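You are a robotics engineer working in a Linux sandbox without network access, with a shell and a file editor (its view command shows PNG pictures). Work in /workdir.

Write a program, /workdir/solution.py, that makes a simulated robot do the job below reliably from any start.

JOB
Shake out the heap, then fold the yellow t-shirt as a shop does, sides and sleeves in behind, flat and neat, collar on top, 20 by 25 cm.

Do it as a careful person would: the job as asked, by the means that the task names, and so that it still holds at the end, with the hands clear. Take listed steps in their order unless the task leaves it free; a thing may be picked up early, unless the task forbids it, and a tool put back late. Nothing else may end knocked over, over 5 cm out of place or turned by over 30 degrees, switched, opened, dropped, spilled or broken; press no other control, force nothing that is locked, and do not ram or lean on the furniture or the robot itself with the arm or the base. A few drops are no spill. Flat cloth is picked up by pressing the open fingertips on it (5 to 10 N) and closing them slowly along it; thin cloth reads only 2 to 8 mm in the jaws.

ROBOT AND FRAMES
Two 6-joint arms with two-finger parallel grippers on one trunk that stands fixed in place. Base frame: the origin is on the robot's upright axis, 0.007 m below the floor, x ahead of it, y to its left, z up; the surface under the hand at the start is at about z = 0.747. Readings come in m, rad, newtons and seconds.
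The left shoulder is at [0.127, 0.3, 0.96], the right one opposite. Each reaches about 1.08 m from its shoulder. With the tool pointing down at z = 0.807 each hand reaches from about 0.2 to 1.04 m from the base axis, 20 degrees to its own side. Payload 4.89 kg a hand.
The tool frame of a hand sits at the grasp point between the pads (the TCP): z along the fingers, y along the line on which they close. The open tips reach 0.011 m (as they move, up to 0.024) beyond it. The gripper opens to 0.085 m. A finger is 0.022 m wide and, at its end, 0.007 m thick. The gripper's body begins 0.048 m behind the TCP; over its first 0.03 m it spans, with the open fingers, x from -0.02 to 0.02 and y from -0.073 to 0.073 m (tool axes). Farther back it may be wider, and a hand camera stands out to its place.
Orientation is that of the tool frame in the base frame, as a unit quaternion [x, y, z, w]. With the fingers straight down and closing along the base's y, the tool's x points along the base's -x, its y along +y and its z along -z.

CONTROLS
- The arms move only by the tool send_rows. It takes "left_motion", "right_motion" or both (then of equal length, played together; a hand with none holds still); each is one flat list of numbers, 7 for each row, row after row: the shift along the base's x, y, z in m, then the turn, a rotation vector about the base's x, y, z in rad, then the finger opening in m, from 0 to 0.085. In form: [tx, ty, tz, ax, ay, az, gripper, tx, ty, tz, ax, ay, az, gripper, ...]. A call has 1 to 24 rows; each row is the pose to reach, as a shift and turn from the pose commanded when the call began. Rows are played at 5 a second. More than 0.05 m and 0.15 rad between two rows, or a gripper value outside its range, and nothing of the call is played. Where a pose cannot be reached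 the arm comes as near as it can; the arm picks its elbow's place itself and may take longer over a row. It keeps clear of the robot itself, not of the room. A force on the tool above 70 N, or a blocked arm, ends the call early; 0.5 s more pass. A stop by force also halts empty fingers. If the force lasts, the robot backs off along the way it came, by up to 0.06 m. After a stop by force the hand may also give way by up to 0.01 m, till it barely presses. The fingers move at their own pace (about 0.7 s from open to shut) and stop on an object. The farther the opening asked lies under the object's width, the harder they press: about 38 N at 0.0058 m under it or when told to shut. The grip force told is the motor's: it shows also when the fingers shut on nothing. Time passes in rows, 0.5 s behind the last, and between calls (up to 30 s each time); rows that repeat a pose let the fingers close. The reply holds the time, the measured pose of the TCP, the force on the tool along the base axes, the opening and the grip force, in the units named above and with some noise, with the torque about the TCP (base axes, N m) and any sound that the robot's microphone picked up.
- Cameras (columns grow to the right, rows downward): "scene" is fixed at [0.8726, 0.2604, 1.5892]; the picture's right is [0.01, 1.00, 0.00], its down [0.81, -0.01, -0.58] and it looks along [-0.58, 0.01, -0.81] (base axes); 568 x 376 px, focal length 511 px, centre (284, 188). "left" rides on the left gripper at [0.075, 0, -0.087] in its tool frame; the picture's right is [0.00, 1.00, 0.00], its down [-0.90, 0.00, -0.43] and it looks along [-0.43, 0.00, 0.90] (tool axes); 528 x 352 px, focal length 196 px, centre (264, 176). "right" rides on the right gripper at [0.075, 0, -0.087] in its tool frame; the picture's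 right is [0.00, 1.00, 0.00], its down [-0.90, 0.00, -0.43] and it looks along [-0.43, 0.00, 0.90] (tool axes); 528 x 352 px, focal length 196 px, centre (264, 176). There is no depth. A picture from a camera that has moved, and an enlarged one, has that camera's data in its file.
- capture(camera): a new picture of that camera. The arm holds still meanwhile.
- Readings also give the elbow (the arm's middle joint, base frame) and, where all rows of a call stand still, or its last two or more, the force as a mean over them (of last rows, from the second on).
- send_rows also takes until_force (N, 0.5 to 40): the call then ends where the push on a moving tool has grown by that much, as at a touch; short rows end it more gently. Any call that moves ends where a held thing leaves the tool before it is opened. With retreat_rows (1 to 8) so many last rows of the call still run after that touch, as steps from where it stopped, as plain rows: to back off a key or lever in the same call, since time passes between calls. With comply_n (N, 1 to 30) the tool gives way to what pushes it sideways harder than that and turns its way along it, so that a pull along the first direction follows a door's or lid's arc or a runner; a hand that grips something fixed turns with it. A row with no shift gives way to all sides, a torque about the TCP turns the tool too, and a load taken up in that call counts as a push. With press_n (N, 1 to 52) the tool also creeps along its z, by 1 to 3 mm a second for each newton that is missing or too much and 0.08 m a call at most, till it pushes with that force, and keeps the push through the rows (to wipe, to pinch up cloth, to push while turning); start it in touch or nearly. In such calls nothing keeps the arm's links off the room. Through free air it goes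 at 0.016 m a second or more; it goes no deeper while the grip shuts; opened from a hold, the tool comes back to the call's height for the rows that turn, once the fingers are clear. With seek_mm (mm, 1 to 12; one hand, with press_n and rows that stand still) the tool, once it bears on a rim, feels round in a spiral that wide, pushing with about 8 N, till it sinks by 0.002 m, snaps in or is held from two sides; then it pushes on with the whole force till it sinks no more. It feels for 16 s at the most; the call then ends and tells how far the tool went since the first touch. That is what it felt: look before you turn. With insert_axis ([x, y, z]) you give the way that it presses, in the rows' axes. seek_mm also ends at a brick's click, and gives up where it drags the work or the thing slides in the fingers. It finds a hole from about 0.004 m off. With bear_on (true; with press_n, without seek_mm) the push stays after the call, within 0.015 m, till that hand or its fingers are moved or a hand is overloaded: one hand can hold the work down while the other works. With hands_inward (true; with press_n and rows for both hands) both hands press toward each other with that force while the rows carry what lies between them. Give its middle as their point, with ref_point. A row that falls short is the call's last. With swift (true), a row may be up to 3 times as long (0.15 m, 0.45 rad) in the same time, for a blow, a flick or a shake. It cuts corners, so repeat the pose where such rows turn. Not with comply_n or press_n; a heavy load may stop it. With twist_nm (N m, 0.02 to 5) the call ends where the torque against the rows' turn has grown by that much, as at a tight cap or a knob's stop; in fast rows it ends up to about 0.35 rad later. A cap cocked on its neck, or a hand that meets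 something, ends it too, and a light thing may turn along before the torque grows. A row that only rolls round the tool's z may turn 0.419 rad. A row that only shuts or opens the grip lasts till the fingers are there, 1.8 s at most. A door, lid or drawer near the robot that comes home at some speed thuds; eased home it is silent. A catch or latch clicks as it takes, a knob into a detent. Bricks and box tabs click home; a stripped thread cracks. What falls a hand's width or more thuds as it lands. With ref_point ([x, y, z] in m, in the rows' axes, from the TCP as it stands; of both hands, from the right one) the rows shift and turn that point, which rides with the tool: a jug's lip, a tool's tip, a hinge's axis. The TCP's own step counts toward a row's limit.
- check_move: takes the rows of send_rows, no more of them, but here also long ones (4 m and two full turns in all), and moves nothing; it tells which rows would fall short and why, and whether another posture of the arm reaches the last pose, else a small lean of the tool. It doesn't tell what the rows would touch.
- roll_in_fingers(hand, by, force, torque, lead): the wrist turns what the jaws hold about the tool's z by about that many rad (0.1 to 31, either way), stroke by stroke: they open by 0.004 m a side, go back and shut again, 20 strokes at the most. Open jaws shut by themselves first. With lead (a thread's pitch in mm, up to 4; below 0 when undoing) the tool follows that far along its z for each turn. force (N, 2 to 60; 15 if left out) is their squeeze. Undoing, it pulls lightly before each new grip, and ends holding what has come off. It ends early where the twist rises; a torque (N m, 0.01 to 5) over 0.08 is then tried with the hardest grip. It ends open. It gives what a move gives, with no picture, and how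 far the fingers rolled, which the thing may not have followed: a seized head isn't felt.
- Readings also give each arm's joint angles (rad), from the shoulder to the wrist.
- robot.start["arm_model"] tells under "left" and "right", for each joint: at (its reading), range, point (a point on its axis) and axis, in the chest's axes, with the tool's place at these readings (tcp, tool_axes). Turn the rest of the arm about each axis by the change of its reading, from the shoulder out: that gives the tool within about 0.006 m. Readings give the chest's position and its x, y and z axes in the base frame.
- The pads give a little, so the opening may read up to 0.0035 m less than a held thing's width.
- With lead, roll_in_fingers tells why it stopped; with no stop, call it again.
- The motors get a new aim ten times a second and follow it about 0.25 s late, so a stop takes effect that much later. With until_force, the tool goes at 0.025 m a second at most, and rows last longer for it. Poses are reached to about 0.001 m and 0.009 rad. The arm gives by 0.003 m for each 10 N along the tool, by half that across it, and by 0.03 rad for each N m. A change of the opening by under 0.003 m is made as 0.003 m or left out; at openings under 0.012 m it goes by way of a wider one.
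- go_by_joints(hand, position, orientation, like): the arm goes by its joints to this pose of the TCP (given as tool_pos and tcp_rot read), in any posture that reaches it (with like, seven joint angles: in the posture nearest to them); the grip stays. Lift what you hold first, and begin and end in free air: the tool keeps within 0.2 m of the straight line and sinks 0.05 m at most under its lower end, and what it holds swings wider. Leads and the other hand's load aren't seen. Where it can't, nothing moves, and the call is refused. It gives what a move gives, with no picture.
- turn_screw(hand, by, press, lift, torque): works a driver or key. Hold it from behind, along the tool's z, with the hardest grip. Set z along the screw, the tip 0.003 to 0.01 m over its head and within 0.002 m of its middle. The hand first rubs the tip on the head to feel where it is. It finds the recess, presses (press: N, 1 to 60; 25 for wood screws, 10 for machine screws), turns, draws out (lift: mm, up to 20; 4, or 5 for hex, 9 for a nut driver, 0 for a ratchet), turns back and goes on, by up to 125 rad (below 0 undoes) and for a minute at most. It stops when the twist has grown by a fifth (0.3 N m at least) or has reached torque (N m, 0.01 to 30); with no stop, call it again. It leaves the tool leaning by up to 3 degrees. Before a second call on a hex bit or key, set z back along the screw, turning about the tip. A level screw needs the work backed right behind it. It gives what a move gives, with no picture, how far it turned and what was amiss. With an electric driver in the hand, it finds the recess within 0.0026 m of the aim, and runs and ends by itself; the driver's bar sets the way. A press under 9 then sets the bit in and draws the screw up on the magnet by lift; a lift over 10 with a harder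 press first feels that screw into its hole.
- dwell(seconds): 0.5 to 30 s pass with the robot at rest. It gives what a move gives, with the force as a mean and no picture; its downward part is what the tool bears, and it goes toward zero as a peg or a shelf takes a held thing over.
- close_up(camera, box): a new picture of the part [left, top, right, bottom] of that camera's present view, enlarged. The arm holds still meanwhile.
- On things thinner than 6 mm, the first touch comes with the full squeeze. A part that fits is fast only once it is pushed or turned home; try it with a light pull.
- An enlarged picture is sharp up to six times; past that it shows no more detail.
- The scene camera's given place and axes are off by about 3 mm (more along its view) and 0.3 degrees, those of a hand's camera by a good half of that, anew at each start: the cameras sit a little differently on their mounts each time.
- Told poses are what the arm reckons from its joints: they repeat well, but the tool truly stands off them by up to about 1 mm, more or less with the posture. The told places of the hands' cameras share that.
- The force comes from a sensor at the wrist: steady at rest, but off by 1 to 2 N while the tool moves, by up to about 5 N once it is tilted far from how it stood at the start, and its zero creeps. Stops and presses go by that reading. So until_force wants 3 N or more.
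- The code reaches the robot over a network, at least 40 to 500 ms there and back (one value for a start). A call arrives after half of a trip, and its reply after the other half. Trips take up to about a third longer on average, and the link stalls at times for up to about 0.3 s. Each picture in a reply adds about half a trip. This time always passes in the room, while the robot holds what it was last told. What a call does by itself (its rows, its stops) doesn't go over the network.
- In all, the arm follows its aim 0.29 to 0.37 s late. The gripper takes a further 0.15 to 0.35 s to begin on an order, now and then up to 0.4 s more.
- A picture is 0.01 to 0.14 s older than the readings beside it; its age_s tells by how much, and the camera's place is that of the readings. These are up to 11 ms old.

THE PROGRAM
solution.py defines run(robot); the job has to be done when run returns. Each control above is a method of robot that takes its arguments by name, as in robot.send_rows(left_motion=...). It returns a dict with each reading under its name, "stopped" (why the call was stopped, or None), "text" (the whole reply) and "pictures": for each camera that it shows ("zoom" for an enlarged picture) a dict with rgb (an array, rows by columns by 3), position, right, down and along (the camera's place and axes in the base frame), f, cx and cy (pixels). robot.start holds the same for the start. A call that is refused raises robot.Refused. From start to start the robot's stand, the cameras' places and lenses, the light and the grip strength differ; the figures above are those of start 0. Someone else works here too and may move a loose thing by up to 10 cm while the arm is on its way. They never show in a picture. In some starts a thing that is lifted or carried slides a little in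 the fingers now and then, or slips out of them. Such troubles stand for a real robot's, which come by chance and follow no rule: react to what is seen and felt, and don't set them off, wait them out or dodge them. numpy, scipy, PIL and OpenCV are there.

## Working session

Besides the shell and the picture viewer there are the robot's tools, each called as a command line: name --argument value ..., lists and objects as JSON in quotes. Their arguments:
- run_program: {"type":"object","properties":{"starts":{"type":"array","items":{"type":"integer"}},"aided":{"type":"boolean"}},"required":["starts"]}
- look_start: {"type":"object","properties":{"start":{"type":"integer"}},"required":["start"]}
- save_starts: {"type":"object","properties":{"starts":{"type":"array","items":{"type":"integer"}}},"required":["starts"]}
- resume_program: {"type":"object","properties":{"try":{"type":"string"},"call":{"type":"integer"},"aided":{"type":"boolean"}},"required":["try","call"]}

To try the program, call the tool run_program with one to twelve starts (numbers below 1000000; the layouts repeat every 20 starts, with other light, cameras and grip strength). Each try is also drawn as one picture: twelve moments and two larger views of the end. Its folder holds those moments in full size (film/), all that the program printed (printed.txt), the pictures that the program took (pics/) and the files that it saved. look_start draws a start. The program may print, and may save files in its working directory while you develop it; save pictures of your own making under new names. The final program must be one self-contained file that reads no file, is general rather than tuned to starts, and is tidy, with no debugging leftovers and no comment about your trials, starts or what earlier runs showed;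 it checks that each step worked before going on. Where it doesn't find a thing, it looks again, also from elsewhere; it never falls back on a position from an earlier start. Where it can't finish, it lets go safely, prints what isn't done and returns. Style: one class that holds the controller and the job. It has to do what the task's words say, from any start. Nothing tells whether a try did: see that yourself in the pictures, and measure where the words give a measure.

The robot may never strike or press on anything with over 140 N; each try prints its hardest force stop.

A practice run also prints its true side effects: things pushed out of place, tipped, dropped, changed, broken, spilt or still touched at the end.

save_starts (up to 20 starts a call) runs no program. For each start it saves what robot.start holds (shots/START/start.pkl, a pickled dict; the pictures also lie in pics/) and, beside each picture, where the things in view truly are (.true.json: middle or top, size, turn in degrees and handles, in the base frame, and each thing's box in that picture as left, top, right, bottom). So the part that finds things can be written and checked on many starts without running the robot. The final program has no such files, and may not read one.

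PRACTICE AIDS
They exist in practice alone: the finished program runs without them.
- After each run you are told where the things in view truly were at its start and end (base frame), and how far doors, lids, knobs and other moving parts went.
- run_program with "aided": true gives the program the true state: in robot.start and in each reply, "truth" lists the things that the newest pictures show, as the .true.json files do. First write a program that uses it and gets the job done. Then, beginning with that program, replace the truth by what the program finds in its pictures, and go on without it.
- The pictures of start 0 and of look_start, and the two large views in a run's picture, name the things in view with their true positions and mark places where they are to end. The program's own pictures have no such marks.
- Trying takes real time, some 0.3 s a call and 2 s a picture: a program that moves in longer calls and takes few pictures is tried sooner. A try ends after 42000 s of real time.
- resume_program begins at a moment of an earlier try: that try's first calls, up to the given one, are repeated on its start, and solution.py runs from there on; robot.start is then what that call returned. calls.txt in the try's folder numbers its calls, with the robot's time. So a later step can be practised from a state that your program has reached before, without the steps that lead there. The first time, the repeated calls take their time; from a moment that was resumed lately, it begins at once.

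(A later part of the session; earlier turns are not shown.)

```bash
cd /workdir && sed -n 1,480p dev/main.py
```

```text
"""Shakes out a heaped t-shirt and folds it as a shop does.

The shirt is lifted, stretched, shaken and drawn down onto the table until it lies flat, face down, with its hem
toward the robot. Then both sides are folded in, the hem is folded up, and the packet is turned over.

All planning is in the table's frame: from the middle of its near edge, x away from the robot, y to the left, z up.
A pose is (x, y, z, yaw, lean about x, lean about y) of a hand whose fingers point down.
A spot is a place on the cloth and the way along the table in which the fingers gather it.
A lie is (x, y, angle) of the shirt's pattern and (bearing, offset) of a line along which it is folded over.
"""
from itertools import combinations, permutations, product

import cv2
import numpy as np
from scipy import ndimage
from scipy.optimize import least_squares
from scipy.spatial.transform import Rotation

WIDTH, LENGTH = 0.20, 0.25
SPRING = 0.012  # how much wider than between its fold lines the packet comes to lie

HANDS = ("left", "right")
SIDE = {"left": 1.0, "right": -1.0}
TOOL_DOWN = Rotation.from_quat([0, 1, 0, 0])
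OPEN = 0.085
TIP, HOVER, HANG, LOOKOUT = 0.023, 0.16, 0.53, 0.56  # heights of the TCP over the table
HAND_BALLS = np.array([(0, 0, -0.264, 0.046), (0, 0, -0.185, 0.044), (-0.015, 0, -0.13, 0.045), (0, 0, -0.08, 0.036),
                       (0.075, 0, -0.095, 0.03), (0, 0.045, -0.06, 0.025), (0, -0.045, -0.06, 0.025), (0, 0, 0, 0.025)])

TABLE_DEPTH, TABLE_HALF_WIDTH = 0.80, 0.68
AWAY = np.array([1.0, 0.0])
PIXEL, MAP_SHAPE = 0.002, (430, 680)
YELLOW = 0.42

# The shirt's pattern: u across the chest, v up from the top of the collar.
HEM, SLEEVE = np.array([0.172, -0.465]), np.array([0.262, -0.107])
HALF = np.array([(0.05, 0.007), (0.062, -0.008), (0.143, -0.036), SLEEVE, (0.207, -0.198), (0.172, -0.19), HEM])
PATTERN = np.vstack([[(0.0, 0.0)], HALF, HALF[::-1] * [-1, 1]])
MIDDLE = np.array([0.0, -0.22])
NO_FOLD = (0.0, 9.0)


def unit(v):
    return np.asarray(v, float) / max(np.linalg.norm(v), 1e-9)


def perp(v):
    return np.array([-v[1], v[0]])


def bearing(v):
    return np.arctan2(v[1], v[0])


def wrap(angle):
    return (angle + np.pi) % (2 * np.pi) - np.pi


def turned(points, angle):
    c, s = np.cos(angle), np.sin(angle)
    return np.stack([c * points[..., 0] - s * points[..., 1], s * points[..., 0] + c * points[..., 1]], -1)


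def along_outline(polygon, count):
    ring = np.vstack([polygon, polygon[:1]])
    marks = np.r_[0, np.cumsum(np.linalg.norm(np.diff(ring, axis=0), axis=1))]
    return np.stack([np.interp(np.linspace(0, marks[-1], count, endpoint=False), marks, c) for c in ring.T], -1)


def signed_distance(mask):
    inside, outside = (cv2.distanceTransform(m.astype("u1"), cv2.DIST_L2, cv2.DIST_MASK_PRECISE) for m in (mask, ~mask))
    return PIXEL * np.where(mask, 0.5 - inside, outside - 0.5).astype("f4")


def lookup(field, cells):
    flat = cells.reshape(-1, cells.shape[-2], 2).astype("f4")
    return np.concatenate([cv2.remap(field, flat[k:k + 30000], None, cv2.INTER_LINEAR, borderMode=cv2.BORDER_REPLICATE)
                           for k in range(0, len(flat), 30000)]).reshape(cells.shape[:-1])


def to_cell(xy):
    return ([TABLE_DEPTH, TABLE_HALF_WIDTH] - np.asarray(xy, float))[..., ::-1] / PIXEL


def from_cell(cell):
    return [TABLE_DEPTH, TABLE_HALF_WIDTH] - np.asarray(cell, float)[..., ::-1] * PIXEL


class ShirtFolder:
    """The controller and the job. A step that fails raises RuntimeError."""

    def __init__(self, robot):
        cv2.setNumThreads(1)
        self.robot, self.state = robot, robot.start
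        self.grip = {hand: OPEN for hand in HANDS}
        self.turn, self.origin = Rotation.identity(), np.array([0.0, 0.0, 0.747])
        self.near, self.mid = 0.0, 0.0  # where the middle of the hem is laid
        self.level, self.view = 0.003, None  # of the last look: the cloth's height and the left hand's picture
        self.mask = self.field = self.outline = self.cloth = None
        self.held, self.true_corners = [], 0  # where the hands last let go, and how many held a corner
        self.looked_again = False
        self.axis = AWAY  # from the hem to the collar, while folding
        sheet = np.zeros((500, 500), "u1")
        cv2.fillPoly(sheet, [np.round(((PATTERN - MIDDLE) / PIXEL + 250) * 16).astype("i4")], 1, shift=4)
        self.sheet = signed_distance(sheet > 0) + PIXEL / 2

    # ---- frames and the arms' shape

    def to_base(self, points):
        return np.asarray(points, float) @ self.turn.as_matrix().T + self.origin

    def to_table(self, points):
        return (np.asarray(points, float) - self.origin) @ self.turn.as_matrix()

    def pose(self, hand):
        rot = self.turn.inv() * Rotation.from_quat(self.state[hand + "_tcp_rot"]) * TOOL_DOWN.inv()
        yaw = wrap(2 * np.arctan2(*rot.as_quat()[2:]))
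        lean = (rot * Rotation.from_rotvec([0, 0, -yaw])).as_rotvec()
        return np.r_[self.to_table(self.state[hand + "_tool_pos"]), yaw, lean[:2]]

    def poses(self, hands=HANDS):
        return {hand: self.pose(hand) for hand in hands}

    @staticmethod
    def rotation(pose):
        return Rotation.from_rotvec([pose[4], pose[5], 0]) * Rotation.from_rotvec([0, 0, pose[3]]) * TOOL_DOWN

    def shoulder(self, hand):
        return self.to_table([0.06, 0.42 * SIDE[hand], 0.96])

    def arm(self, hand, pose):
        """The ends of the upper arm and of the forearm, the wrist's middle joint, and how far the arm is stretched."""
        side, foot = SIDE[hand], self.shoulder(hand)
        along = self.rotation(pose).apply([0, 0, 1])
        wrist = pose[:3] - 0.242 * along
        swivel = bearing(wrist - foot) + side * np.arcsin(min(0.134 / np.linalg.norm((wrist - foot)[:2]), 1))
        out = np.array([np.cos(swivel), np.sin(swivel), 0])
        across = np.r_[perp(out), 0]
        knuckle = wrist - 0.1 * unit(np.cross(along, across))
        far, high = (knuckle - foot) @ out, knuckle[2] - foot[2]
        stretch = np.hypot(far, high)
        bend = np.arccos(np.clip((stretch ** 2 + 0.425 ** 2 - 0.392 ** 2) / (0.85 * stretch), -1, 1))
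        rise = np.arctan2(high, far) + bend
        elbow = foot + 0.425 * np.r_[np.cos(rise) * out[:2], np.sin(rise)]
        inset = 0.138 * side * across
        return (foot - inset, elbow - inset, elbow, knuckle + 0.127 * side * across, knuckle), stretch

    def at(self, hand, xy, z, yaw=0.0, lean=(0.0, 0.0)):
        """A pose, leant further as far as the arm's reach needs."""
        outward = -perp(unit(np.asarray(xy) - self.shoulder(hand)[:2]))
        pose = np.r_[xy, z, yaw, lean]
        for _ in range(34):
            stretch = self.arm(hand, pose)[1]
            if 0.17 < stretch < 0.80:
                break
            pose[4:] += 0.05 * outward * np.sign(stretch - 0.5)
        return pose

    def shifted(self, hand, pose, way, rise):
        return self.at(hand, pose[:2] + way, pose[2] + rise, pose[3], pose[4:])

    def balls(self, hand, pose):
        """The arm as rows of centre and radius: five for the upper arm, six for the forearm, then wrist and hand."""
        root, upper, elbow, forearm, knuckle = self.arm(hand, pose)[0]
        centres = np.vstack([np.linspace(root, upper, 6)[1:], np.linspace(elbow, forearm, 6), (forearm + knuckle) / 2,
                             knuckle, pose[:3] + self.rotation(pose).apply(HAND_BALLS[:, :3])])
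        return np.c_[centres, [0.056] * 4 + [0.084, 0.061] + [0.056] * 4 + [0.047] * 3 + list(HAND_BALLS[:, 3])]

    def room(self, poses):
        """The least gap that the arms leave to each other, themselves, the trunk, the walls and the wrists' stops."""
        def gap(a, b):
            return (np.linalg.norm(a[:, None, :3] - b[:, :3], axis=-1) - a[:, None, 3] - b[:, 3]).min()

        arms = {hand: self.balls(hand, poses[hand]) for hand in HANDS}
        gaps = [gap(*arms.values())]
        for hand, balls in arms.items():
            x, y, _, radii = balls.T
            yaw, swivel = poses[hand][3], bearing(balls[13, :3] - self.shoulder(hand))
            gaps += [gap(balls[:4], balls[12:]),
                     (np.minimum(TABLE_HALF_WIDTH + 0.045 - np.abs(y), TABLE_DEPTH + 0.01 - x) - radii).min(),
                     (np.linalg.norm(self.to_base(balls[5:, :3])[:, :2], axis=1) - radii[5:]).min() - 0.08,
                     0.3 * (2.9 - max(abs(yaw), abs(yaw - swivel)))]
        return min(gaps)

    def rooms(self, ways):
        return np.array([self.room(dict(zip(ways, poses))) for poses in zip(*ways.values())])

    # ---- moving

    def motions(self, ways):
        motions = {}
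        for hand, way in ways.items():
            here = self.state[hand + "_tool_pos"]
            back = Rotation.from_quat(self.state[hand + "_tcp_rot"]).inv()
            rows = [[*(self.to_base(pose[:3]) - here), *(self.turn * self.rotation(pose) * back).as_rotvec(),
                     self.grip[hand]] for pose in way]
            motions[hand + "_motion"] = np.ravel(rows).tolist()
        return motions

    def cut(self, ways, step, turn):
        """Cuts ways (hand -> poses, as many for each hand) into rows of an even pace."""
        ways = {hand: np.array([self.pose(hand), *way]) for hand, way in ways.items()}
        rows = 1e-6
        for way in ways.values():
            legs = np.diff(way, axis=0)
            shift, yaw, lean = (np.linalg.norm(part, axis=1) for part in np.split(legs, [3, 4], axis=1))
            spin = np.hypot(yaw, lean) + 0.5 * np.minimum(yaw, lean)
            rows = np.maximum(rows, np.maximum(shift / step, spin / turn))
        marks = np.r_[0, np.cumsum(rows)]
        times = np.linspace(0, marks[-1], int(np.ceil(marks[-1])) + 1)[1:]
        return {hand: np.stack([np.interp(times, marks, c) for c in way.T], -1) for hand, way in ways.items()}

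    def play(self, rows, **options):
        """Plays rows and checks that the hands arrived. With until_force, tells whether they met something."""
        for first in range(0, max(map(len, rows.values())), 24):
            part = {hand: way[first:first + 24] for hand, way in rows.items()}
            self.state = self.robot.send_rows(**self.motions(part), **options)
            if self.state["stopped"]:
                if "until_force" in options:
                    return True
                raise RuntimeError(f"a move was stopped ({self.state['stopped']})")
            if any(np.linalg.norm(self.pose(hand)[:3] - way[-1][:3]) > 0.02 for hand, way in part.items()):
                raise RuntimeError("a hand fell short of its aim")
        return False

    def move(self, ways, step=0.045, **options):
        swift = step > 0.05
        return self.play(self.cut(ways, step, 0.3 if swift else 0.13), swift=swift, **options)

    def clear(self, ways):
        return "fall short" not in self.robot.check_move(**self.motions(ways))["text"]

    def routes(self, goals):
        """Ways through the air to these poses, with both hands at once or one after the other; the roomiest first."""
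        def tightness(ways):
            return (np.minimum(self.rooms(self.cut(ways, 0.06, 0.3)) - 0.035, 0) ** 2).sum()

        stations = {hand: (pose, self.shifted(hand, pose, 0, max(HOVER - pose[2], 0)), goals[hand])
                    for hand, pose in self.poses().items()}
        both, early, late = (1, 2), (1, 2, 2, 2), (0, 0, 1, 2)
        return sorted(({hand: [stations[hand][k] for k in order] for hand, order in zip(HANDS, orders)}
                       for orders in ((both, both), (early, late), (late, early))), key=tightness)

    def travel(self, goals, opening):
        ways = next(filter(self.clear, self.routes(goals)), None)
        if ways is None:
            raise RuntimeError("the arms are in each other's way")
        self.grip = {hand: opening for hand in HANDS}
        self.move(ways, 0.10 if self.rooms(self.cut(ways, 0.06, 0.3)).min() > 0.025 else 0.045)

    # ---- seeing

    def capture(self, hand):
        return self.robot.capture(camera=hand)["pictures"][hand]

    @staticmethod
    def project(pic, points):
        rays = points - pic["position"]
        depth = np.maximum(rays @ pic["along"], 1e-3)
        return pic["cx"] + pic["f"] * (rays @ pic["right"]) / depth, pic["cy"] + pic["f"] * (rays @ pic["down"]) / depth

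    def sample(self, pic, image, xy, z):
        """What an image taken by this camera shows at these places, and which of them are in its view."""
        col, row = self.project(pic, self.to_base(np.dstack([xy, np.full(xy.shape[:2], z)])))
        seen = (col >= 0) & (row >= 0) & (col <= image.shape[1] - 1) & (row <= image.shape[0] - 1)
        return cv2.remap(image, col.astype("f4"), row.astype("f4"), cv2.INTER_LINEAR), seen

    def find_table(self, pics):
        """Sets the table's frame from its brown rim."""
        self.turn, self.origin = Rotation.identity(), self.origin * [0, 0, 1]
        step = 0.004
        xs, ys = np.arange(0.05, 1.1, step), np.arange(-1.1, 1.1, step)
        grid = np.dstack(np.meshgrid(xs, ys, indexing="ij"))
        rims = []
        for pic in pics:
            rgb = cv2.GaussianBlur(pic["rgb"].astype("f4"), (0, 0), 0.7) + 8
            rim = cv2.morphologyEx(np.log(rgb[..., 0] / rgb[..., 2]), cv2.MORPH_TOPHAT, np.ones((9, 9), "u1"))
            rims.append(np.minimum(rim, 0.3))

        def rim_map(places):
            views = [self.sample(pic, rim, places, 0.0) for pic, rim in zip(pics, rims)]
            return np.nan_to_num(np.fmin.reduce([np.where(seen, view, np.nan) for view, seen in views]))

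        front, yaw = xs < 0.6, 0.0
        for offsets in (np.arange(-24, 25, 1.0), np.arange(-0.75, 0.8, 0.25)):
            yaw = max(yaw + np.radians(offsets), key=lambda angle: rim_map(turned(grid[front], angle)).sum(1).max())
        rim = rim_map(turned(grid, yaw))
        row = int(np.argmax(rim[front].sum(1)))
        sides = np.percentile(rim[row:row + int(0.6 / step)], 40, axis=0)
        left, right = ys[np.argmax(sides * (ys > 0.2))], ys[np.argmax(sides * (ys < -0.2))]
        if abs((left - right) / 2 - TABLE_HALF_WIDTH) > 0.05:
            return False
        self.turn = Rotation.from_rotvec([0, 0, yaw])
        self.origin = self.turn.apply([xs[row], (left + right) / 2, self.origin[2]])
        return True

    def tint(self, pic):
        """How much yellower than the table each cell of the map is; NaN out of view and behind the fingers."""
        places = from_cell(np.dstack(np.indices(MAP_SHAPE)[::-1]))
        rgb, seen = self.sample(pic, pic["rgb"], places, self.level)
        rows, cols = np.indices(pic["rgb"].shape[:2])
        down, aside = (rows - pic["cy"]) / pic["f"], np.abs(cols - pic["cx"]) / pic["f"]
        free = ((down < 0.09) | (aside < 0.28) & (down < 0.42)).astype("u1")
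        seen &= self.sample(pic, free, places, self.level)[0] > 0
        rgb = cv2.GaussianBlur(rgb.astype("f4"), (0, 0), 0.8) + 4
        tint = np.log((rgb[..., 0] + rgb[..., 1]) / (2 * rgb[..., 2]))
        top = tint[10:390, 15:-15][(seen & (rgb.min(-1) > 30))[10:390, 15:-15]]
        table = np.median(top[top < np.percentile(top, 20) + 0.2]) if top.size else 0.0
        return np.where(seen, tint - table, np.nan)

    def find_shirt(self, pics):
        """Sets the shirt's mask, its cells, its outline and the distance from that. Tells whether it is in view."""
        mask = (np.nan_to_num(np.fmin.reduce([self.tint(pic) for pic in pics])) > YELLOW).astype("u1")
        mask[:4] = 0
        mask = cv2.morphologyEx(mask, cv2.MORPH_OPEN, cv2.getStructuringElement(cv2.MORPH_ELLIPSE, (7, 7)))
        labels = ndimage.label(mask)[0]
        sizes = np.bincount(labels.ravel(), minlength=2)[1:]
        if sizes.max() * PIXEL ** 2 < 0.008:
            return False
        self.view, self.mask = pics[0], ndimage.binary_fill_holes(labels == 1 + np.argmax(sizes))
        contours = cv2.findContours(self.mask.astype("u1"), cv2.RETR_EXTERNAL, cv2.CHAIN_APPROX_NONE)[0]
        self.outline = from_cell(max(contours, key=len)[:, 0])
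        self.cloth = from_cell(np.argwhere(self.mask)[:, ::-1])
        self.field = signed_distance(self.mask)
        return True

    def outside_shirt(self, xy):
        return lookup(self.field, to_cell(xy))

    def survey(self):
        """Finds the table and the heap, feels the table's height, and chooses the place to work at."""
        for x, y, z in ((0.36, 0.17, 0.615), (0.30, 0.26, 0.66), (0.48, 0.12, 0.66)):
            lookouts = {hand: self.to_table([x, y * SIDE[hand], 0])[:2] for hand in HANDS}
            self.travel({hand: self.at(hand, xy, z) for hand, xy in lookouts.items()}, OPEN)
            pics = [self.capture(hand) for hand in HANDS]
            if self.find_table(pics) and self.find_shirt(pics):
                break
        else:
            raise RuntimeError("the table with the shirt on it was not found")
        self.feel_table()
        self.find_table(pics)
        self.mid = np.clip(0.6 * self.to_table([0.6, 0, 0])[1], -0.15, 0.06)
        self.near = np.clip(0.42 - self.to_base([0, self.mid, 0])[0], 0.065, 0.16)

    def feel_table(self):
        places = np.array(list(product((0.2, 0.25, 0.3, 0.35), np.arange(-0.39, -0.05, 0.03))))
        place = places[np.argmax(np.minimum(self.outside_shirt(places), 0.15) + 0.1 * places[:, 1])]
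        self.grip["right"] = 0.035
        self.move({"right": [self.at("right", place, 0.25), self.at("right", place, 0.07)]})
        if not self.move({"right": [self.at("right", place, -0.02)]}, until_force=4.0):
            raise RuntimeError("the table's top was not felt")
        self.origin[2] += self.pose("right")[2] - TIP

    def look(self, level=0.003):
        """Looks at the shirt, whose edge is about this high, with both hands from above."""
        self.level = level
        for ahead, aside in ((0.14, 0.15), (0.3, 0.25), (0.05, 0.2)):
            self.travel({hand: self.at(hand, (self.near + ahead, self.mid + aside * SIDE[hand]), LOOKOUT)
                         for hand in HANDS}, OPEN)
            if self.find_shirt([self.capture(hand) for hand in HANDS]):
                return
        raise RuntimeError("the shirt is not to be seen on the table")

    def drift(self, hand, place):
        """How far the cloth round a place lies from where it was last seen, and what share of it looks different."""
        tint = self.tint(self.capture(hand))
        col, row = np.round(to_cell(place)).astype(int) + 100
        now = np.pad(np.nan_to_num(np.sign(tint - YELLOW)), 100)[row - 40:row + 41, col - 40:col + 41]
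        was = 2.0 * np.pad(self.mask, 100)[row - 60:row + 61, col - 60:col + 61] - 1
        alike = cv2.matchTemplate(was.astype("f4"), now.astype("f4"), cv2.TM_CCORR) / max(np.abs(now).sum(), 1)
        best = np.unravel_index(np.argmax(alike - 0.002 * np.hypot(*(np.indices(alike.shape) - 20))), alike.shape)
        return (np.array(best) - 20) * PIXEL, (1 - alike[best]) / 2

    def neckline(self, top, axis):
        """How clearly the arc of the front neckline shows below the top of the collar, from 0 to 1."""
        u, v = np.meshgrid(np.arange(-80, 80) / 1000, np.arange(35, -115, -1) / 1000)
        places = top + u[..., None] * perp(axis) + v[..., None] * axis
        centre = self.to_base([*(top - 0.04 * axis), self.level])
        col, row = self.project(self.view, centre)
        half = 0.09 * self.view["f"] / np.linalg.norm(centre - self.view["position"])
        height, width = self.view["rgb"].shape[:2]
        box = np.clip([col - 1.5 * half, row - half, col + 1.5 * half, row + half], 0, [width - 1, height - 1] * 2)
        pic = self.robot.close_up(camera="left", box=box.astype(int).tolist())["pictures"]["zoom"]
        rgb, seen = self.sample(pic, cv2.GaussianBlur(pic["rgb"].astype("f4"), (0, 0), 1.0), places, self.level)
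        light = np.log(rgb[..., :2].mean(-1) + 4)
        tint = cv2.blur(light - np.log(rgb[..., 2] + 4), (3, 3))
        cloth = (tint > 0.55 * np.median(tint[90:120, 50:110])) | ~seen & (v < -0.03)
        cloth = cv2.morphologyEx(cloth.astype("u1"), cv2.MORPH_CLOSE, np.ones((5, 5), "u1"))
        deep = (cv2.distanceTransform(cloth, cv2.DIST_L2, 5) > 25) & ndimage.binary_erosion(seen, iterations=6)
        down, right = np.gradient(cv2.GaussianBlur(light, (0, 0), 1.2))
        best = 0.0
        for radius, slant in product((20, 30, 45, 70), (-0.25, 0, 0.25)):
            edges = []
            for angle in slant + np.arange(-23, 24, 2) / radius:
                darker = np.clip(-25 * (right * np.sin(angle) + down * np.cos(angle)), -1, 1) * deep
                offset = radius * np.array([np.cos(slant) - np.cos(angle), np.sin(slant) - np.sin(angle)])
                edges.append(np.roll(darker, np.round(offset).astype(int), (0, 1)))
            thirds = ndimage.maximum_filter1d(np.reshape(edges, (3, -1, *deep.shape)).mean(1), 3, axis=1)
            best = max(best, (thirds.min(0) + thirds.mean(0))[55:125, 50:110].max() / 2)
        return best

    # ---- the shape of what is seen

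    def corners(self):
        """The corners of the outline, the sharpest first: tip, the way inward and sharpness."""
        disc = cv2.getStructuringElement(cv2.MORPH_ELLIPSE, (41, 41)).astype("f4")
        sharp = 1 - 2 * lookup(cv2.filter2D(self.mask.astype("f4"), -1, disc / disc.sum()), to_cell(self.outline))
        found = []
        for k in np.argsort(-sharp):
            tip = self.outline[k]
            if sharp[k] > 0.08 and all(np.linalg.norm(tip - other) > 0.06 for other, _, _ in found) or not found:
                near = self.cloth[np.linalg.norm(self.cloth - tip, axis=1) < 0.05]
                found.append((tip, unit(near.mean(0) - tip), sharp[k]))
        return found

    def rim(self, point, way, half=0.003):
        """Where a strip through a point leaves the cloth, going the given way."""
        cloth = self.cloth - point
        return point + way * (cloth[np.abs(cloth @ perp(way)) < half] @ way).max(initial=0.0)

    def tips(self, outward, axis):
        """The end of the sleeve and the corner of the hem on one side of the open shirt."""
        out, up = self.outline @ outward, self.outline @ axis - (self.outline @ axis).max()
        sleeve = np.argmax(np.where((up > -0.18) & (up < -0.07), out + 0.3 * up, -np.inf))
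        return self.outline[[sleeve, np.argmax(np.where(up < -0.3, out - up, -np.inf))]]

    def straight_edge(self, inward):
        """The long edge that faces against this way: a point on it, its own way inward, and how crooked it is."""
        along, depth = self.outline @ perp(inward), self.outline @ inward
        marks = np.linspace(along.min() + 0.06, along.max() - 0.06, 20)
        edge = np.array([depth[np.abs(along - mark) < 0.01].min() for mark in marks])
        slope, offset = np.polyfit(marks, edge, 1)
        middle = marks.mean() * perp(inward) + edge.mean() * inward
        return middle, unit(inward - slope * perp(inward)), np.abs(edge - slope * marks - offset).max()

    def packet(self):
        """Centre, length and width of the least rectangle round the cloth, and how full it is. Updates the axis."""
        angle = np.radians(cv2.minAreaRect(self.outline.astype("f4"))[2])
        self.axis = max((turned(AWAY, angle + k * np.pi / 2) for k in range(4)), key=lambda way: way @ self.axis)
        axes = np.array([self.axis, perp(self.axis)])
        low, high = np.percentile(self.cloth @ axes.T, [0.05, 99.95], axis=0)
        length, width = high - low
        return (low + high) / 2 @ axes, length, width, len(self.cloth) * PIXEL ** 2 / (length * width)

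    def outside_pattern(self, uv):
        return lookup(self.sheet, (uv - MIDDLE) / PIXEL + 250)

    @staticmethod
    def beyond_fold(lie, xy):
        normal = np.array([np.cos(lie[3]), np.sin(lie[3])])
        return xy @ normal - lie[4], normal

    @staticmethod
    def to_pattern(lie, xy):
        return turned(xy - np.stack([lie[0], lie[1]], -1), -lie[2]) + MIDDLE

    def from_pattern(self, lie, uv):
        xy = turned(np.asarray(uv, float) - MIDDLE, lie[2]) + np.stack([lie[0], lie[1]], -1)
        beyond, normal = self.beyond_fold(lie, xy)
        return xy - 2 * np.maximum(beyond, 0)[..., None] * normal

    def misfit(self, lie, count):
        """How far the outline is from that of the pattern lying so, and how far the pattern sticks out of it."""
        edge, rim = along_outline(self.outline, count), along_outline(PATTERN, count)
        beyond, normal = self.beyond_fold(lie, edge)
        layers = [self.outside_pattern(self.to_pattern(lie, xy)) for xy in (edge, edge - 2 * beyond[:, None] * normal)]
        out = np.maximum(self.outside_shirt(self.from_pattern(lie, rim)), 0)
        sleeves = np.abs(rim[:, 0]) > 0.18
        return np.concatenate([np.maximum(np.minimum(*layers), beyond), np.where(sleeves, 0.5, 1.0) * out], -1)

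    @staticmethod
    def refine(errors, seed, free):
        """The lie near the seed with the least errors; only its first so many numbers change."""
        def lie(step):
            return seed + np.r_[step - 1, np.zeros(5 - free)]

        return lie(least_squares(lambda step: errors(lie(step)), np.ones(free), loss="soft_l1", f_scale=0.004,
                                 diff_step=1e-3, max_nfev=25).x)

    def fit(self, fold):
```

```bash
cd /workdir && sed -n 480,930p dev/main.py
```

```text
    def fit(self, fold):
        """The mean misfit and the lie with which the pattern, folded near this line, best explains the outline."""
        places = from_cell(np.argwhere(self.field[::10, ::10] < 0.01)[:, ::-1] * 10)
        angles = np.arange(0, 2 * np.pi, 0.1)
        grid = np.column_stack([np.repeat(places, len(angles), 0), np.tile(angles, len(places))])
        rough = np.abs(self.misfit([*grid.T[:, :, None], *fold], 30)).mean(1)
        fits = []
        for _ in range(2):
            seed = grid[np.argmin(rough)]
            rough[np.abs(wrap(grid[:, 2] - seed[2])) < 0.5] = np.inf
            lie = self.refine(lambda guess: self.misfit(guess, 110), np.r_[seed, fold], 3 if fold == NO_FOLD else 5)
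            fits.append((np.abs(self.misfit(lie, 110)).mean(), lie))
        return min(fits, key=lambda fit: fit[0])

    def fit_folded(self):
        """The best fit of the pattern, flat or folded along one of the outline's long edges."""
        hull = cv2.approxPolyDP(cv2.convexHull(self.outline.astype("f4")), 0.012, True)[:, 0]
        folds = [NO_FOLD]
        for a, b in zip(hull, np.roll(hull, -1, 0)):
            if np.linalg.norm(b - a) > 0.10:
                normal = perp(unit(b - a))
                normal *= np.sign(normal @ (a - self.outline.mean(0)))
                folds.append((bearing(normal), (self.outline @ normal).max() - 0.004))
        return min(map(self.fit, folds), key=lambda fit: fit[0])

    def fit_body(self):
        """The lie of the flat pattern without its sleeves, and how far sides, hem or shoulders are off at worst."""
        edge = along_outline(self.outline, 240)

        def errors(guess):
            uv = self.to_pattern(guess, edge)
            u, v = np.abs(uv[:, 0]), uv[:, 1]
            sides, hem, top = (v < -0.23) & (v > -0.41), (v < -0.3) & (u < 0.145), (v > -0.15) & (u < 0.13)
            return np.r_[(u - HEM[0]) * sides, 0.45 * (HEM[1] - v) * hem, 0.65 * self.outside_pattern(uv) * top]

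        misfit, lie = self.fit(NO_FOLD)
        if misfit > 0.012:
            return lie, np.inf
        lie = self.refine(errors, lie, 3)
        return lie, np.sort(np.abs(errors(lie)))[-3]

    # ---- pinching

    def aside(self, hand):
        return self.at(hand, (self.near + 0.16, self.mid + 0.34 * SIDE[hand]), 0.40)

    def plans(self, spots, course, turnable=False):
        """Each way to give the spots a hand and a turn of the wrist that leaves the arms room for the whole course."""
        for hands, flips in product(permutations(HANDS, len(spots)), product((0, np.pi), repeat=len(spots))):
            start, closing = {}, {}
            for hand, (xy, inward), flip in zip(hands, spots, flips):
                lean = self.at(hand, xy, TIP)[4:]
                if turnable and np.linalg.norm(lean) > 0.06:
                    inward = unit(lean) * np.copysign(1, lean @ inward)
                start[hand], closing[hand] = np.r_[xy, TIP, wrap(bearing(inward) - np.pi / 2 + flip), lean], inward
            uneven = max(abs(perp(closing[h]) @ start[h][4:]) + 0.3 * np.linalg.norm(start[h][4:]) for h in hands)
            if uneven > 0.25:
                continue
            ways = {h: [self.at(h, start[h][:2], HOVER, start[h][3]), start[h], *way] for h, way in course(start).items()}
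            ways = {hand: ways.get(hand) or [self.aside(hand)] * len(ways[hands[0]]) for hand in HANDS}
            room = self.rooms(ways).min()
            if room > 0:
                merit = min(room, 0.05) - 0.15 * uneven - 0.002 * sum(abs(pose[3]) for pose in start.values())
                yield dict(merit=merit, hands=hands, closing=closing, ways=ways, course=course)

    def choose(self, plans):
        """The best of the plans that the robot can carry out from where it stands, or None."""
        for plan in sorted(plans, key=lambda plan: -plan["merit"]):
            for route in self.routes({hand: way[0] for hand, way in plan["ways"].items()}):
                if self.clear({hand: route[hand] + way[1:] for hand, way in plan["ways"].items()}):
                    return plan
        return None

    def pinch(self, plan, width, thick, slack=0.015):
        """Presses the open fingers on the cloth and gathers it. Tells whether each hand got some."""
        self.travel({hand: way[0] for hand, way in plan["ways"].items()}, width)
        start = {hand: plan["ways"][hand][1] for hand in plan["hands"]}
        drifts = {hand: self.drift(hand, pose[:2]) for hand, pose in start.items()}
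        moved = any(np.linalg.norm(shift) > slack or changed > 0.15 for shift, changed in drifts.values())
        self.looked_again = moved and not self.looked_again
        if self.looked_again:
            return False
        self.move({hand: [self.at(hand, pose[:2] + np.clip(drifts[hand][0], -slack, slack), TIP + thick, pose[3])]
                   for hand, pose in start.items()})
        shut = np.r_[np.zeros(2 + int(thick / 0.004)), 0.3, 0.6, 1.0]
        motions = self.motions({hand: self.pose(hand) + np.outer(shut * width / 2, np.r_[inward, 0, 0, 0, 0])
                                for hand, inward in plan["closing"].items()})
        for hand in start:
            motions[hand + "_motion"][6::7] = ((1 - shut) * width).tolist()
            self.grip[hand] = 0.0
        self.state = self.robot.send_rows(**motions, press_n=7.0)
        if any(self.state[hand + "_opening"] > 0.012 for hand in start):
            self.state = self.robot.dwell(seconds=0.5)
        return all(map(self.holding, start))

    def holding(self, hand):
        return 0.0008 < self.state[hand + "_opening"] < 0.02

    def release(self, onward):
        """Opens the shut hands and slides them off the cloth."""
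        poses = self.poses([hand for hand in HANDS if self.grip[hand] == 0])
        self.grip.update({hand: 0.03 for hand in poses})
        ways = {hand: [self.shifted(hand, pose, on * onward, up) for on, up in ((0.025, 0.002), (0.05, 0.06))]
                for hand, pose in poses.items()}
        self.play({hand: [poses[hand], *rows] for hand, rows in self.cut(ways, 0.031, 0.13).items()})

    def let_go(self):
        """Lowers whatever the hands still hold onto the table and opens them."""
        poses = self.poses([hand for hand in HANDS if self.grip[hand] == 0])
        if not poses:
            return
        x, z = np.min(list(poses.values()), axis=0)[[0, 2]]
        back = np.clip(x - self.near - 0.1, 0, z) * AWAY
        try:
            if z > 0.08 and any(map(self.holding, poses)):
                self.move({hand: [self.at(hand, pose[:2] - back, pose[2] - z + 0.07, pose[3])]
                           for hand, pose in poses.items()})
        except (RuntimeError, self.robot.Refused) as trouble:
            print(f"The shirt could not be lowered all the way: {trouble}.")
        self.grip.update({hand: 0.04 for hand in poses})
        self.state = self.robot.send_rows(**self.motions({hand: [self.pose(hand)] for hand in poses}))

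    # ---- shaking out

    @staticmethod
    def corner_spot(tip, inward):
        return tip + 0.018 * inward, inward

    @staticmethod
    def hem_spot(tip, inward, up):
        return tip + 0.017 * inward + 0.005 * up, up

    def open_holds(self, lie):
        """The holds of a shirt that lies open, as kind and spots: the hem, and hem and sleeve of either side."""
        axis = turned(perp(AWAY), lie[2])
        holds, hem_spots = [], []
        for outward in (perp(axis), -perp(axis)):
            sleeve, hem = self.tips(outward, axis)
            inward = unit(axis - outward)
            hem_spots.append(self.hem_spot(hem, inward, axis))
            holds.append(("side", [self.corner_spot(hem, inward), self.corner_spot(sleeve, -unit(outward + 0.25 * axis))]))
        return [("hem", hem_spots)] + holds

    def bare_corner(self, lie, uv, corners):
        """The seen corner that is this corner of the pattern, unless another part of the shirt lies on or under it."""
        xy = self.from_pattern(lie, [uv])
        beyond, normal = self.beyond_fold(lie, xy)
        layers = self.to_pattern(lie, np.vstack([xy, xy - 2 * beyond[:, None] * normal]))
        other = layers[np.argmax(np.linalg.norm(layers - uv, axis=1))]
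        alone = beyond[0] < -1 or np.linalg.norm(other - uv) < 0.09 or self.outside_pattern(other[None])[0] > 0.012
        tip, inward, _ = min(corners, key=lambda corner: np.linalg.norm(corner[0] - xy))
        there = np.linalg.norm(tip - xy) < 0.04 and abs(self.outside_shirt(xy)[0]) < 0.03
        return (tip, inward) if alone and there else None

    def folded_holds(self, corners):
        """The holds of a shirt that lies folded over once."""
        misfit, lie = self.fit_folded()
        hems, sleeves = ([self.bare_corner(lie, uv * [s, 1], corners) for s in (1, -1)] for uv in (HEM, SLEEVE))
        holds = [("side", [self.corner_spot(*hem), self.corner_spot(*sleeve)])
                 for hem, sleeve in zip(hems, sleeves) if hem and sleeve and misfit < 0.007]
        if all(hems) and misfit < 0.009:
            spots = []
            for s, (tip, inward) in zip((1, -1), hems):
                here, above, beside = self.from_pattern(lie, (HEM + [(0, 0), (0, 0.01), (-0.01, 0)]) * [s, 1])
                sense = np.copysign(1, perp(inward) @ (unit(above - here) - unit(beside - here)))
                spots.append(self.hem_spot(tip, inward, turned(inward, sense * np.pi / 4)))
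            holds.append(("hem", spots))
        return holds

    def hem_holds(self, corners):
        """Holds at two square corners, not held last, with a straight edge as long as the hem between them."""
        fresh = [c for c in corners if c[2] > 0.25 and all(np.linalg.norm(c[0] - xy) > 0.07 for xy in self.held)]
        holds = []
        for (a, into_a, _), (b, into_b, _) in combinations(fresh, 2):
            edge, off = unit(b - a), self.outside_shirt(np.linspace(a, b, 20))
            up = perp(edge) * np.sign(perp(edge) @ into_a)
            square = min(into_a @ unit(up + edge), into_b @ unit(up - edge)) > np.cos(0.24)
            if 0.245 < np.linalg.norm(b - a) < 0.36 and square and -0.03 < off.min() and off.max() < 0.005:
                holds.append(("hem", [self.hem_spot(a, into_a, up), self.hem_spot(b, into_b, up)]))
        return holds

    def corner_holds(self, corners):
        """Holds at any two corners, the best first. What hung lowest the last time is a true corner of the shirt."""
        def promise(pair):
            (a, _, sharp_a), (b, _, sharp_b) = pair
            gap, sharp = np.linalg.norm(a - b), 0.3 * (sharp_a + sharp_b)
            if not self.held:
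                return gap + sharp - 0.15 * abs(a[0] - b[0])
            depth = 3 * abs(a[0] - self.held[0][0])
            if any(np.linalg.norm(b - xy) < 0.07 for xy in self.held[:self.true_corners]):
                return depth + sharp + 0.5 - 0.5 * gap
            return depth + sharp + (0 if self.true_corners else gap)

        pairs = [(a, b) for a, b in permutations(corners, 2) if np.linalg.norm(a[0] - b[0]) > 0.15]
        return [("corners", [self.corner_spot(tip, inward) for tip, inward, _ in pair])
                for pair in sorted(pairs, key=promise, reverse=True)[:6]]

    def in_line(self, x, y, z, span, yaws, lean=0.0):
        return {hand: self.at(hand, (x, y + SIDE[hand] * span / 2), z, yaws[hand], (0.0, -lean)) for hand in HANDS}

    def hanging(self, kind, spots):
        """The course from the table to where the shirt hangs across in front of the robot, and on to its last pose."""
        def course(start):
            left, right = start["left"][:2], start["right"][:2]
            chord, centre = left - right, (left + right) / 2
            swing = wrap(np.pi / 2 - bearing(chord))
            slack = max(np.linalg.norm(chord) - 0.02, 0.14)
            span = max(slack, {"hem": 0.27, "side": 0.29}.get(kind, 0))
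            hem_side = np.sign((spots[0][0] - centre) @ chord) * (kind == "side")
            goal = np.array([self.near + 0.52, self.mid + 0.01 * hem_side])
            ways = {hand: [] for hand in HANDS}
            for k, z in ((0.0, 0.10), (0.3, 0.30), (0.65, 0.45), (1.0, HANG)):
                half = turned(unit(chord), k * swing) * (slack + k * k * (span - slack)) / 2
                for hand, way in ways.items():
                    xy = centre + k * (goal - centre) + SIDE[hand] * half
                    way.append(self.at(hand, xy, z, start[hand][3] + k * swing))
            end = self.in_line(self.near, goal[1], TIP, max(span, 0.3), {h: way[-1][3] for h, way in ways.items()})
            return {hand: [*way, end[hand]] for hand, way in ways.items()}
        return course

    def spreading_plans(self, holds):
        for kind, spots in holds:
            for plan in self.plans(spots, self.hanging(kind, spots), turnable=True):
                left, right = (plan["ways"][hand][1][:2] for hand in HANDS)
                hem_to_robot = SIDE[plan["hands"][0]] * (self.to_table([0.5, 0, 0])[1] - self.mid)
                yield {**plan, "kind": kind, "merit": plan["merit"] + 0.2 * hem_to_robot * (kind == "side"),
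                       "turns_over": perp(right - left) @ (self.cloth.mean(0) - left) < 0}

    def plan_for_open(self, lie, face_up, last):
        """Hem and side are held in turn, each opening the folds that the other leaves; face down if that can be."""
        plans = list(self.spreading_plans(self.open_holds(lie)))
        for plan in plans:
            face_down = plan["turns_over"] == face_up
            plan["merit"] += 2 * (plan["kind"] != last) + 3 * face_down + 0.5 * (plan["kind"] == "hem")
        return self.choose(plans)

    def plan_for_crumpled(self, last):
        corners = self.corners()
        plans = list(self.spreading_plans(self.folded_holds(corners) + self.hem_holds(corners)))
        for plan in plans:
            plan["merit"] += 2 * (plan["kind"] != last) + 0.5 * (plan["kind"] == "hem")
        plan = self.choose(plans)
        for hold in self.corner_holds(corners):
            plan = plan or self.choose(self.spreading_plans([hold]))
        return plan

    def spread(self, plan):
        """Lifts the pinched shirt, stretches and shakes it in the air, and draws it down onto the table."""
        rising = {hand: way[:-1] for hand, way in plan["course"](self.poses()).items()}
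        self.move(rising, 0.075)
        x, y = (rising["left"][-1][:2] + rising["right"][-1][:2]) / 2
        yaws = {hand: way[-1][3] for hand, way in rising.items()}
        reach = 0.6 if plan["kind"] == "corners" else 0.39
        self.move({hand: [np.r_[x, y + SIDE[hand] * reach / 2, pose[2:]]] for hand, pose in self.poses().items()},
                  until_force=3.5)
        if not all(map(self.holding, HANDS)):
            raise RuntimeError("the shirt slipped out of a hand")
        span = self.pose("left")[1] - self.pose("right")[1] - 0.02
        shakes = np.outer([0, 1, 1, 0, 0, 1, 1, 0, 0, 0], [-0.09, 0, 0.07, 0, 0, 0])
        self.play({hand: np.r_[x, y + SIDE[hand] * span / 2, pose[2:]] + shakes for hand, pose in self.poses().items()},
                  swift=True)
        lean = np.clip((self.to_base([self.near, y, 0])[0] - 0.36) / 0.25, 0, 0.5)
        steps = [self.in_line(x + k * (self.near - x), y, HANG + k * (TIP + 0.012 - HANG), span, yaws, k * lean)
                 for k in (0.25, 0.5, 0.75, 1.0)]
        self.move({hand: [step[hand] for step in steps] for hand in HANDS}, 0.06)
        self.true_corners = self.true_corners + 1 if self.held else 0
        if plan["kind"] != "corners":
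            self.true_corners = 2
        self.held = [steps[-1][hand][:2] for hand in plan["hands"]]
        self.release(-AWAY)

    def toss(self, spots):
        """Lifts the shirt with one hand at the first of these spots in reach, shakes it and draws it along the table."""
        def course(start):
            return {h: [self.at(h, pose[:2], 0.25, pose[3]),
                        self.at(h, (self.near + 0.25, self.mid - 0.1 * SIDE[h]), 0.66),
                        self.at(h, (self.near + 0.18, self.mid + 0.22 * SIDE[h]), 0.05, 1.2 * SIDE[h])]
                    for h, pose in start.items()}

        self.held = []
        plan = next(filter(None, (self.choose(self.plans([spot], course, turnable=True)) for spot in spots)), None)
        if plan is None:
            raise RuntimeError("the shirt is out of reach")
        if self.pinch(plan, 0.04, 0.008, slack=0.03):
            hand, = plan["hands"]
            lifted, top, end = course(self.poses([hand]))[hand]
            self.move({hand: [lifted, top]}, 0.08)
            shakes = np.outer([1, 1, 0, 0] * 3, [0, 0.07 * SIDE[hand], -0.10, 0.35, 0, 0])
            self.play({hand: top + shakes}, swift=True)
            self.move({hand: [end]}, 0.07)
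        self.let_go()

    def shake_out(self):
        """Spreads the shirt again and again until it lies flat and face down, with its hem toward the robot."""
        widest, stale, seen_open, last = 0.0, 0, 0, None
        for count in range(16):
            self.look()
            area = len(self.cloth) * PIXEL ** 2
            stale, widest = 0 if area > widest + 0.005 else stale + 1, max(area, widest)
            lie, off = self.fit_body()
            if off < 0.026:
                self.axis = turned(perp(AWAY), lie[2])
                face_up = self.neckline(self.from_pattern(lie, (0, 0)), self.axis) > 0.62
                if not face_up and self.axis @ AWAY > 0.96 and off < min(0.010 + 0.0015 * seen_open, 0.018):
                    return
                seen_open += 1
                plan = self.plan_for_open(lie, face_up, last) if stale < 7 else None
            else:
                plan = self.plan_for_crumpled(last) if stale < 4 else None
            if plan is None:
                spots = [self.corner_spot(tip, inward) for tip, inward, _ in self.corners()]
                self.toss(spots[count % 3:] + spots)
                widest, last = 0.0, None
            elif self.pinch(plan, 0.04, 0.008, slack=0.015 if area > 0.06 else 0.03):
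                self.spread(plan)
                last = plan["kind"]
            else:
                self.let_go()
        raise RuntimeError("the shirt does not come to lie flat")

    # ---- folding

    def leaning(self, hand, tip, z, yaw, way, lean):
        """The pose with the fingertips at this place and height, and the wrist leant the given way."""
        return self.at(hand, tip + TIP * np.sin(lean) * way, z + TIP * np.cos(lean), yaw, lean * perp(way))

    def arching(self, point, inward, height, lean, land):
        """The course that carries pinched edges over the line through a point and lays them down beyond it."""
        def course(start):
            ways = {}
            for hand, pose in start.items():
                reach = (point - pose[:2]) @ inward
                ways[hand] = [self.leaning(hand, pose[:2] + inward * (reach - 0.003) * (1 - np.cos(np.pi * k)),
                                           height * reach * np.sin(np.pi * k) + land * k + 0.004, pose[3], inward, lean * k)
                              for k in (0.15, 0.3, 0.45, 0.6, 0.75, 0.9, 1.0)]
            return ways
        return course

    def carry(self, edges, inward, course, bite, width, thick):
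        """Pinches so much cloth at two places on an edge, carries it along a course and lets go."""
        spots = [(xy + (bite - width / 2) * inward, inward) for xy in edges]
        plan = self.choose(self.plans(spots, course))
        if plan is None:
            raise RuntimeError("the arms have no room for a fold")
        if not self.pinch(plan, width, thick):
            return False
        self.move(course(self.poses()), 0.035)
        self.release(inward)
        return True

    def fold_side(self, point, inward):
        sleeve, hem = self.tips(-inward, self.axis)
        edges = [self.rim(xy + 0.03 * inward, -inward) for xy in (sleeve - 0.008 * self.axis, hem + 0.013 * self.axis)]
        return self.carry(edges, inward, self.arching(point, inward, 0.8, 0.7, 0.018), 0.03, 0.034, 0.002)

    def fold_left_side(self):
        lie, off = self.fit_body()
        if off > 0.026:
            raise RuntimeError("the shirt no longer lies flat")
        self.axis = turned(perp(AWAY), lie[2])
        return self.fold_side(lie[:2] + (WIDTH - SPRING) / 2 * perp(self.axis), -perp(self.axis))

    def fold_right_side(self):
        point, across, crooked = self.straight_edge(-perp(self.axis))
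        self.axis = perp(across)
        waist = point - 0.12 * self.axis
        if crooked > 0.015 or abs((self.rim(waist, across) - waist) @ across - HEM[0] - (WIDTH - SPRING) / 2) > 0.022:
            raise RuntimeError("the first side did not fold in straight")
        return self.fold_side(point + (WIDTH - SPRING) * across, -across)

    def fold_hem_up(self):
        centre, length, width, fill = self.packet()
        if length < 0.43 or abs(width - WIDTH) > 0.025 or fill < 0.85:
            raise RuntimeError("the second side did not fold in straight")
        edges = [self.rim(centre + s * 0.072 * perp(self.axis), -self.axis) for s in (1, -1)]
        line = centre + (length / 2 - LENGTH) * self.axis
        return self.carry(edges, self.axis, self.arching(line, self.axis, 0.6, 0.6, 0.03), 0.031, 0.034, 0.006)

    def turn_over(self):
        """Lifts the packet by its fold until it hangs, and lays it down again on its other face."""
        def course(start):
            return {hand: [self.leaning(hand, pose[:2] + on * self.axis, z, pose[3], self.axis, lean)
                           for on, z, lean in self.TURN] for hand, pose in start.items()}

        centre, length, width, fill = self.packet()
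        if abs(length - LENGTH) > 0.03 or abs(width - WIDTH) > 0.035 or fill < 0.82:
            raise RuntimeError("the hem did not fold up straight")
        edges = [self.rim(centre + s * 0.072 * perp(self.axis), -self.axis, 0.011) for s in (1, -1)]
        return self.carry(edges, self.axis, course, self.BITE, 0.055, 0.012)

    TURN = ((0.03, 0.12, 0), (-0.02, 0.23, 0), (-0.14, 0.26, 0.1), (-0.02, 0.15, 0.45), (0.12, 0.03, 0.7))
    BITE = 0.04

    def fold(self):
        """Each step first checks what the one before it left."""
        for step, level in ((self.fold_left_side, 0.008), (self.fold_right_side, 0.01),
                            (self.fold_hem_up, 0.018), (self.turn_over, 0.018)):
            for _ in range(4):
                if step():
                    break
                self.let_go()
                self.look(self.level)
            else:
                raise RuntimeError("the fingers get no hold of the shirt's edge")
            self.look(level)
        self.axis = -self.axis

    def inspect(self, tolerance):
        centre, length, width, fill = self.packet()
        size = f"{100 * width:.1f} by {100 * length:.1f} cm"
        if max(abs(width - WIDTH), abs(length - LENGTH)) > tolerance or fill < 0.86:
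            raise RuntimeError(f"the packet measures {size} and fills {fill:.0%} of that")
        if self.neckline(centre + (length / 2 - 0.007) * self.axis, self.axis) < 0.62:
            raise RuntimeError("the collar does not show on top")
        print(f"The shirt is folded to {size}, collar on top.")

    # ---- the job

    def undo(self):
        """Shakes the folds out of a shirt that is folded too far to be spread by its corners."""
        self.look(0.01)
        if len(self.cloth) * PIXEL ** 2 < 0.105:
            centre = self.packet()[0]
            self.toss([self.corner_spot(self.rim(centre, way), -way) for way in (self.axis, -self.axis)])

    def run(self):
        try:
            self.survey()
        except (RuntimeError, self.robot.Refused) as trouble:
            print(f"Not done: the shirt is neither shaken out nor folded; {trouble}.")
            return
        folding = False
        for tolerance in (0.018, 0.02, 0.022, 0.024, 0.026, 0.028, 0.03, 0.03):
            try:
                if folding:
                    self.undo()
                folding = False
                self.shake_out()
                folding = True
                self.fold()
                self.inspect(tolerance)
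                return
            except (RuntimeError, self.robot.Refused) as trouble:
                print(f"Trouble: {trouble}.")
                self.let_go()
        try:
            self.look()
        except (RuntimeError, self.robot.Refused) as trouble:
            print(f"Trouble: {trouble}.")
        print("Not done: the shirt is not folded neatly." if folding else "Not done: the shirt is neither flat nor folded.")
```

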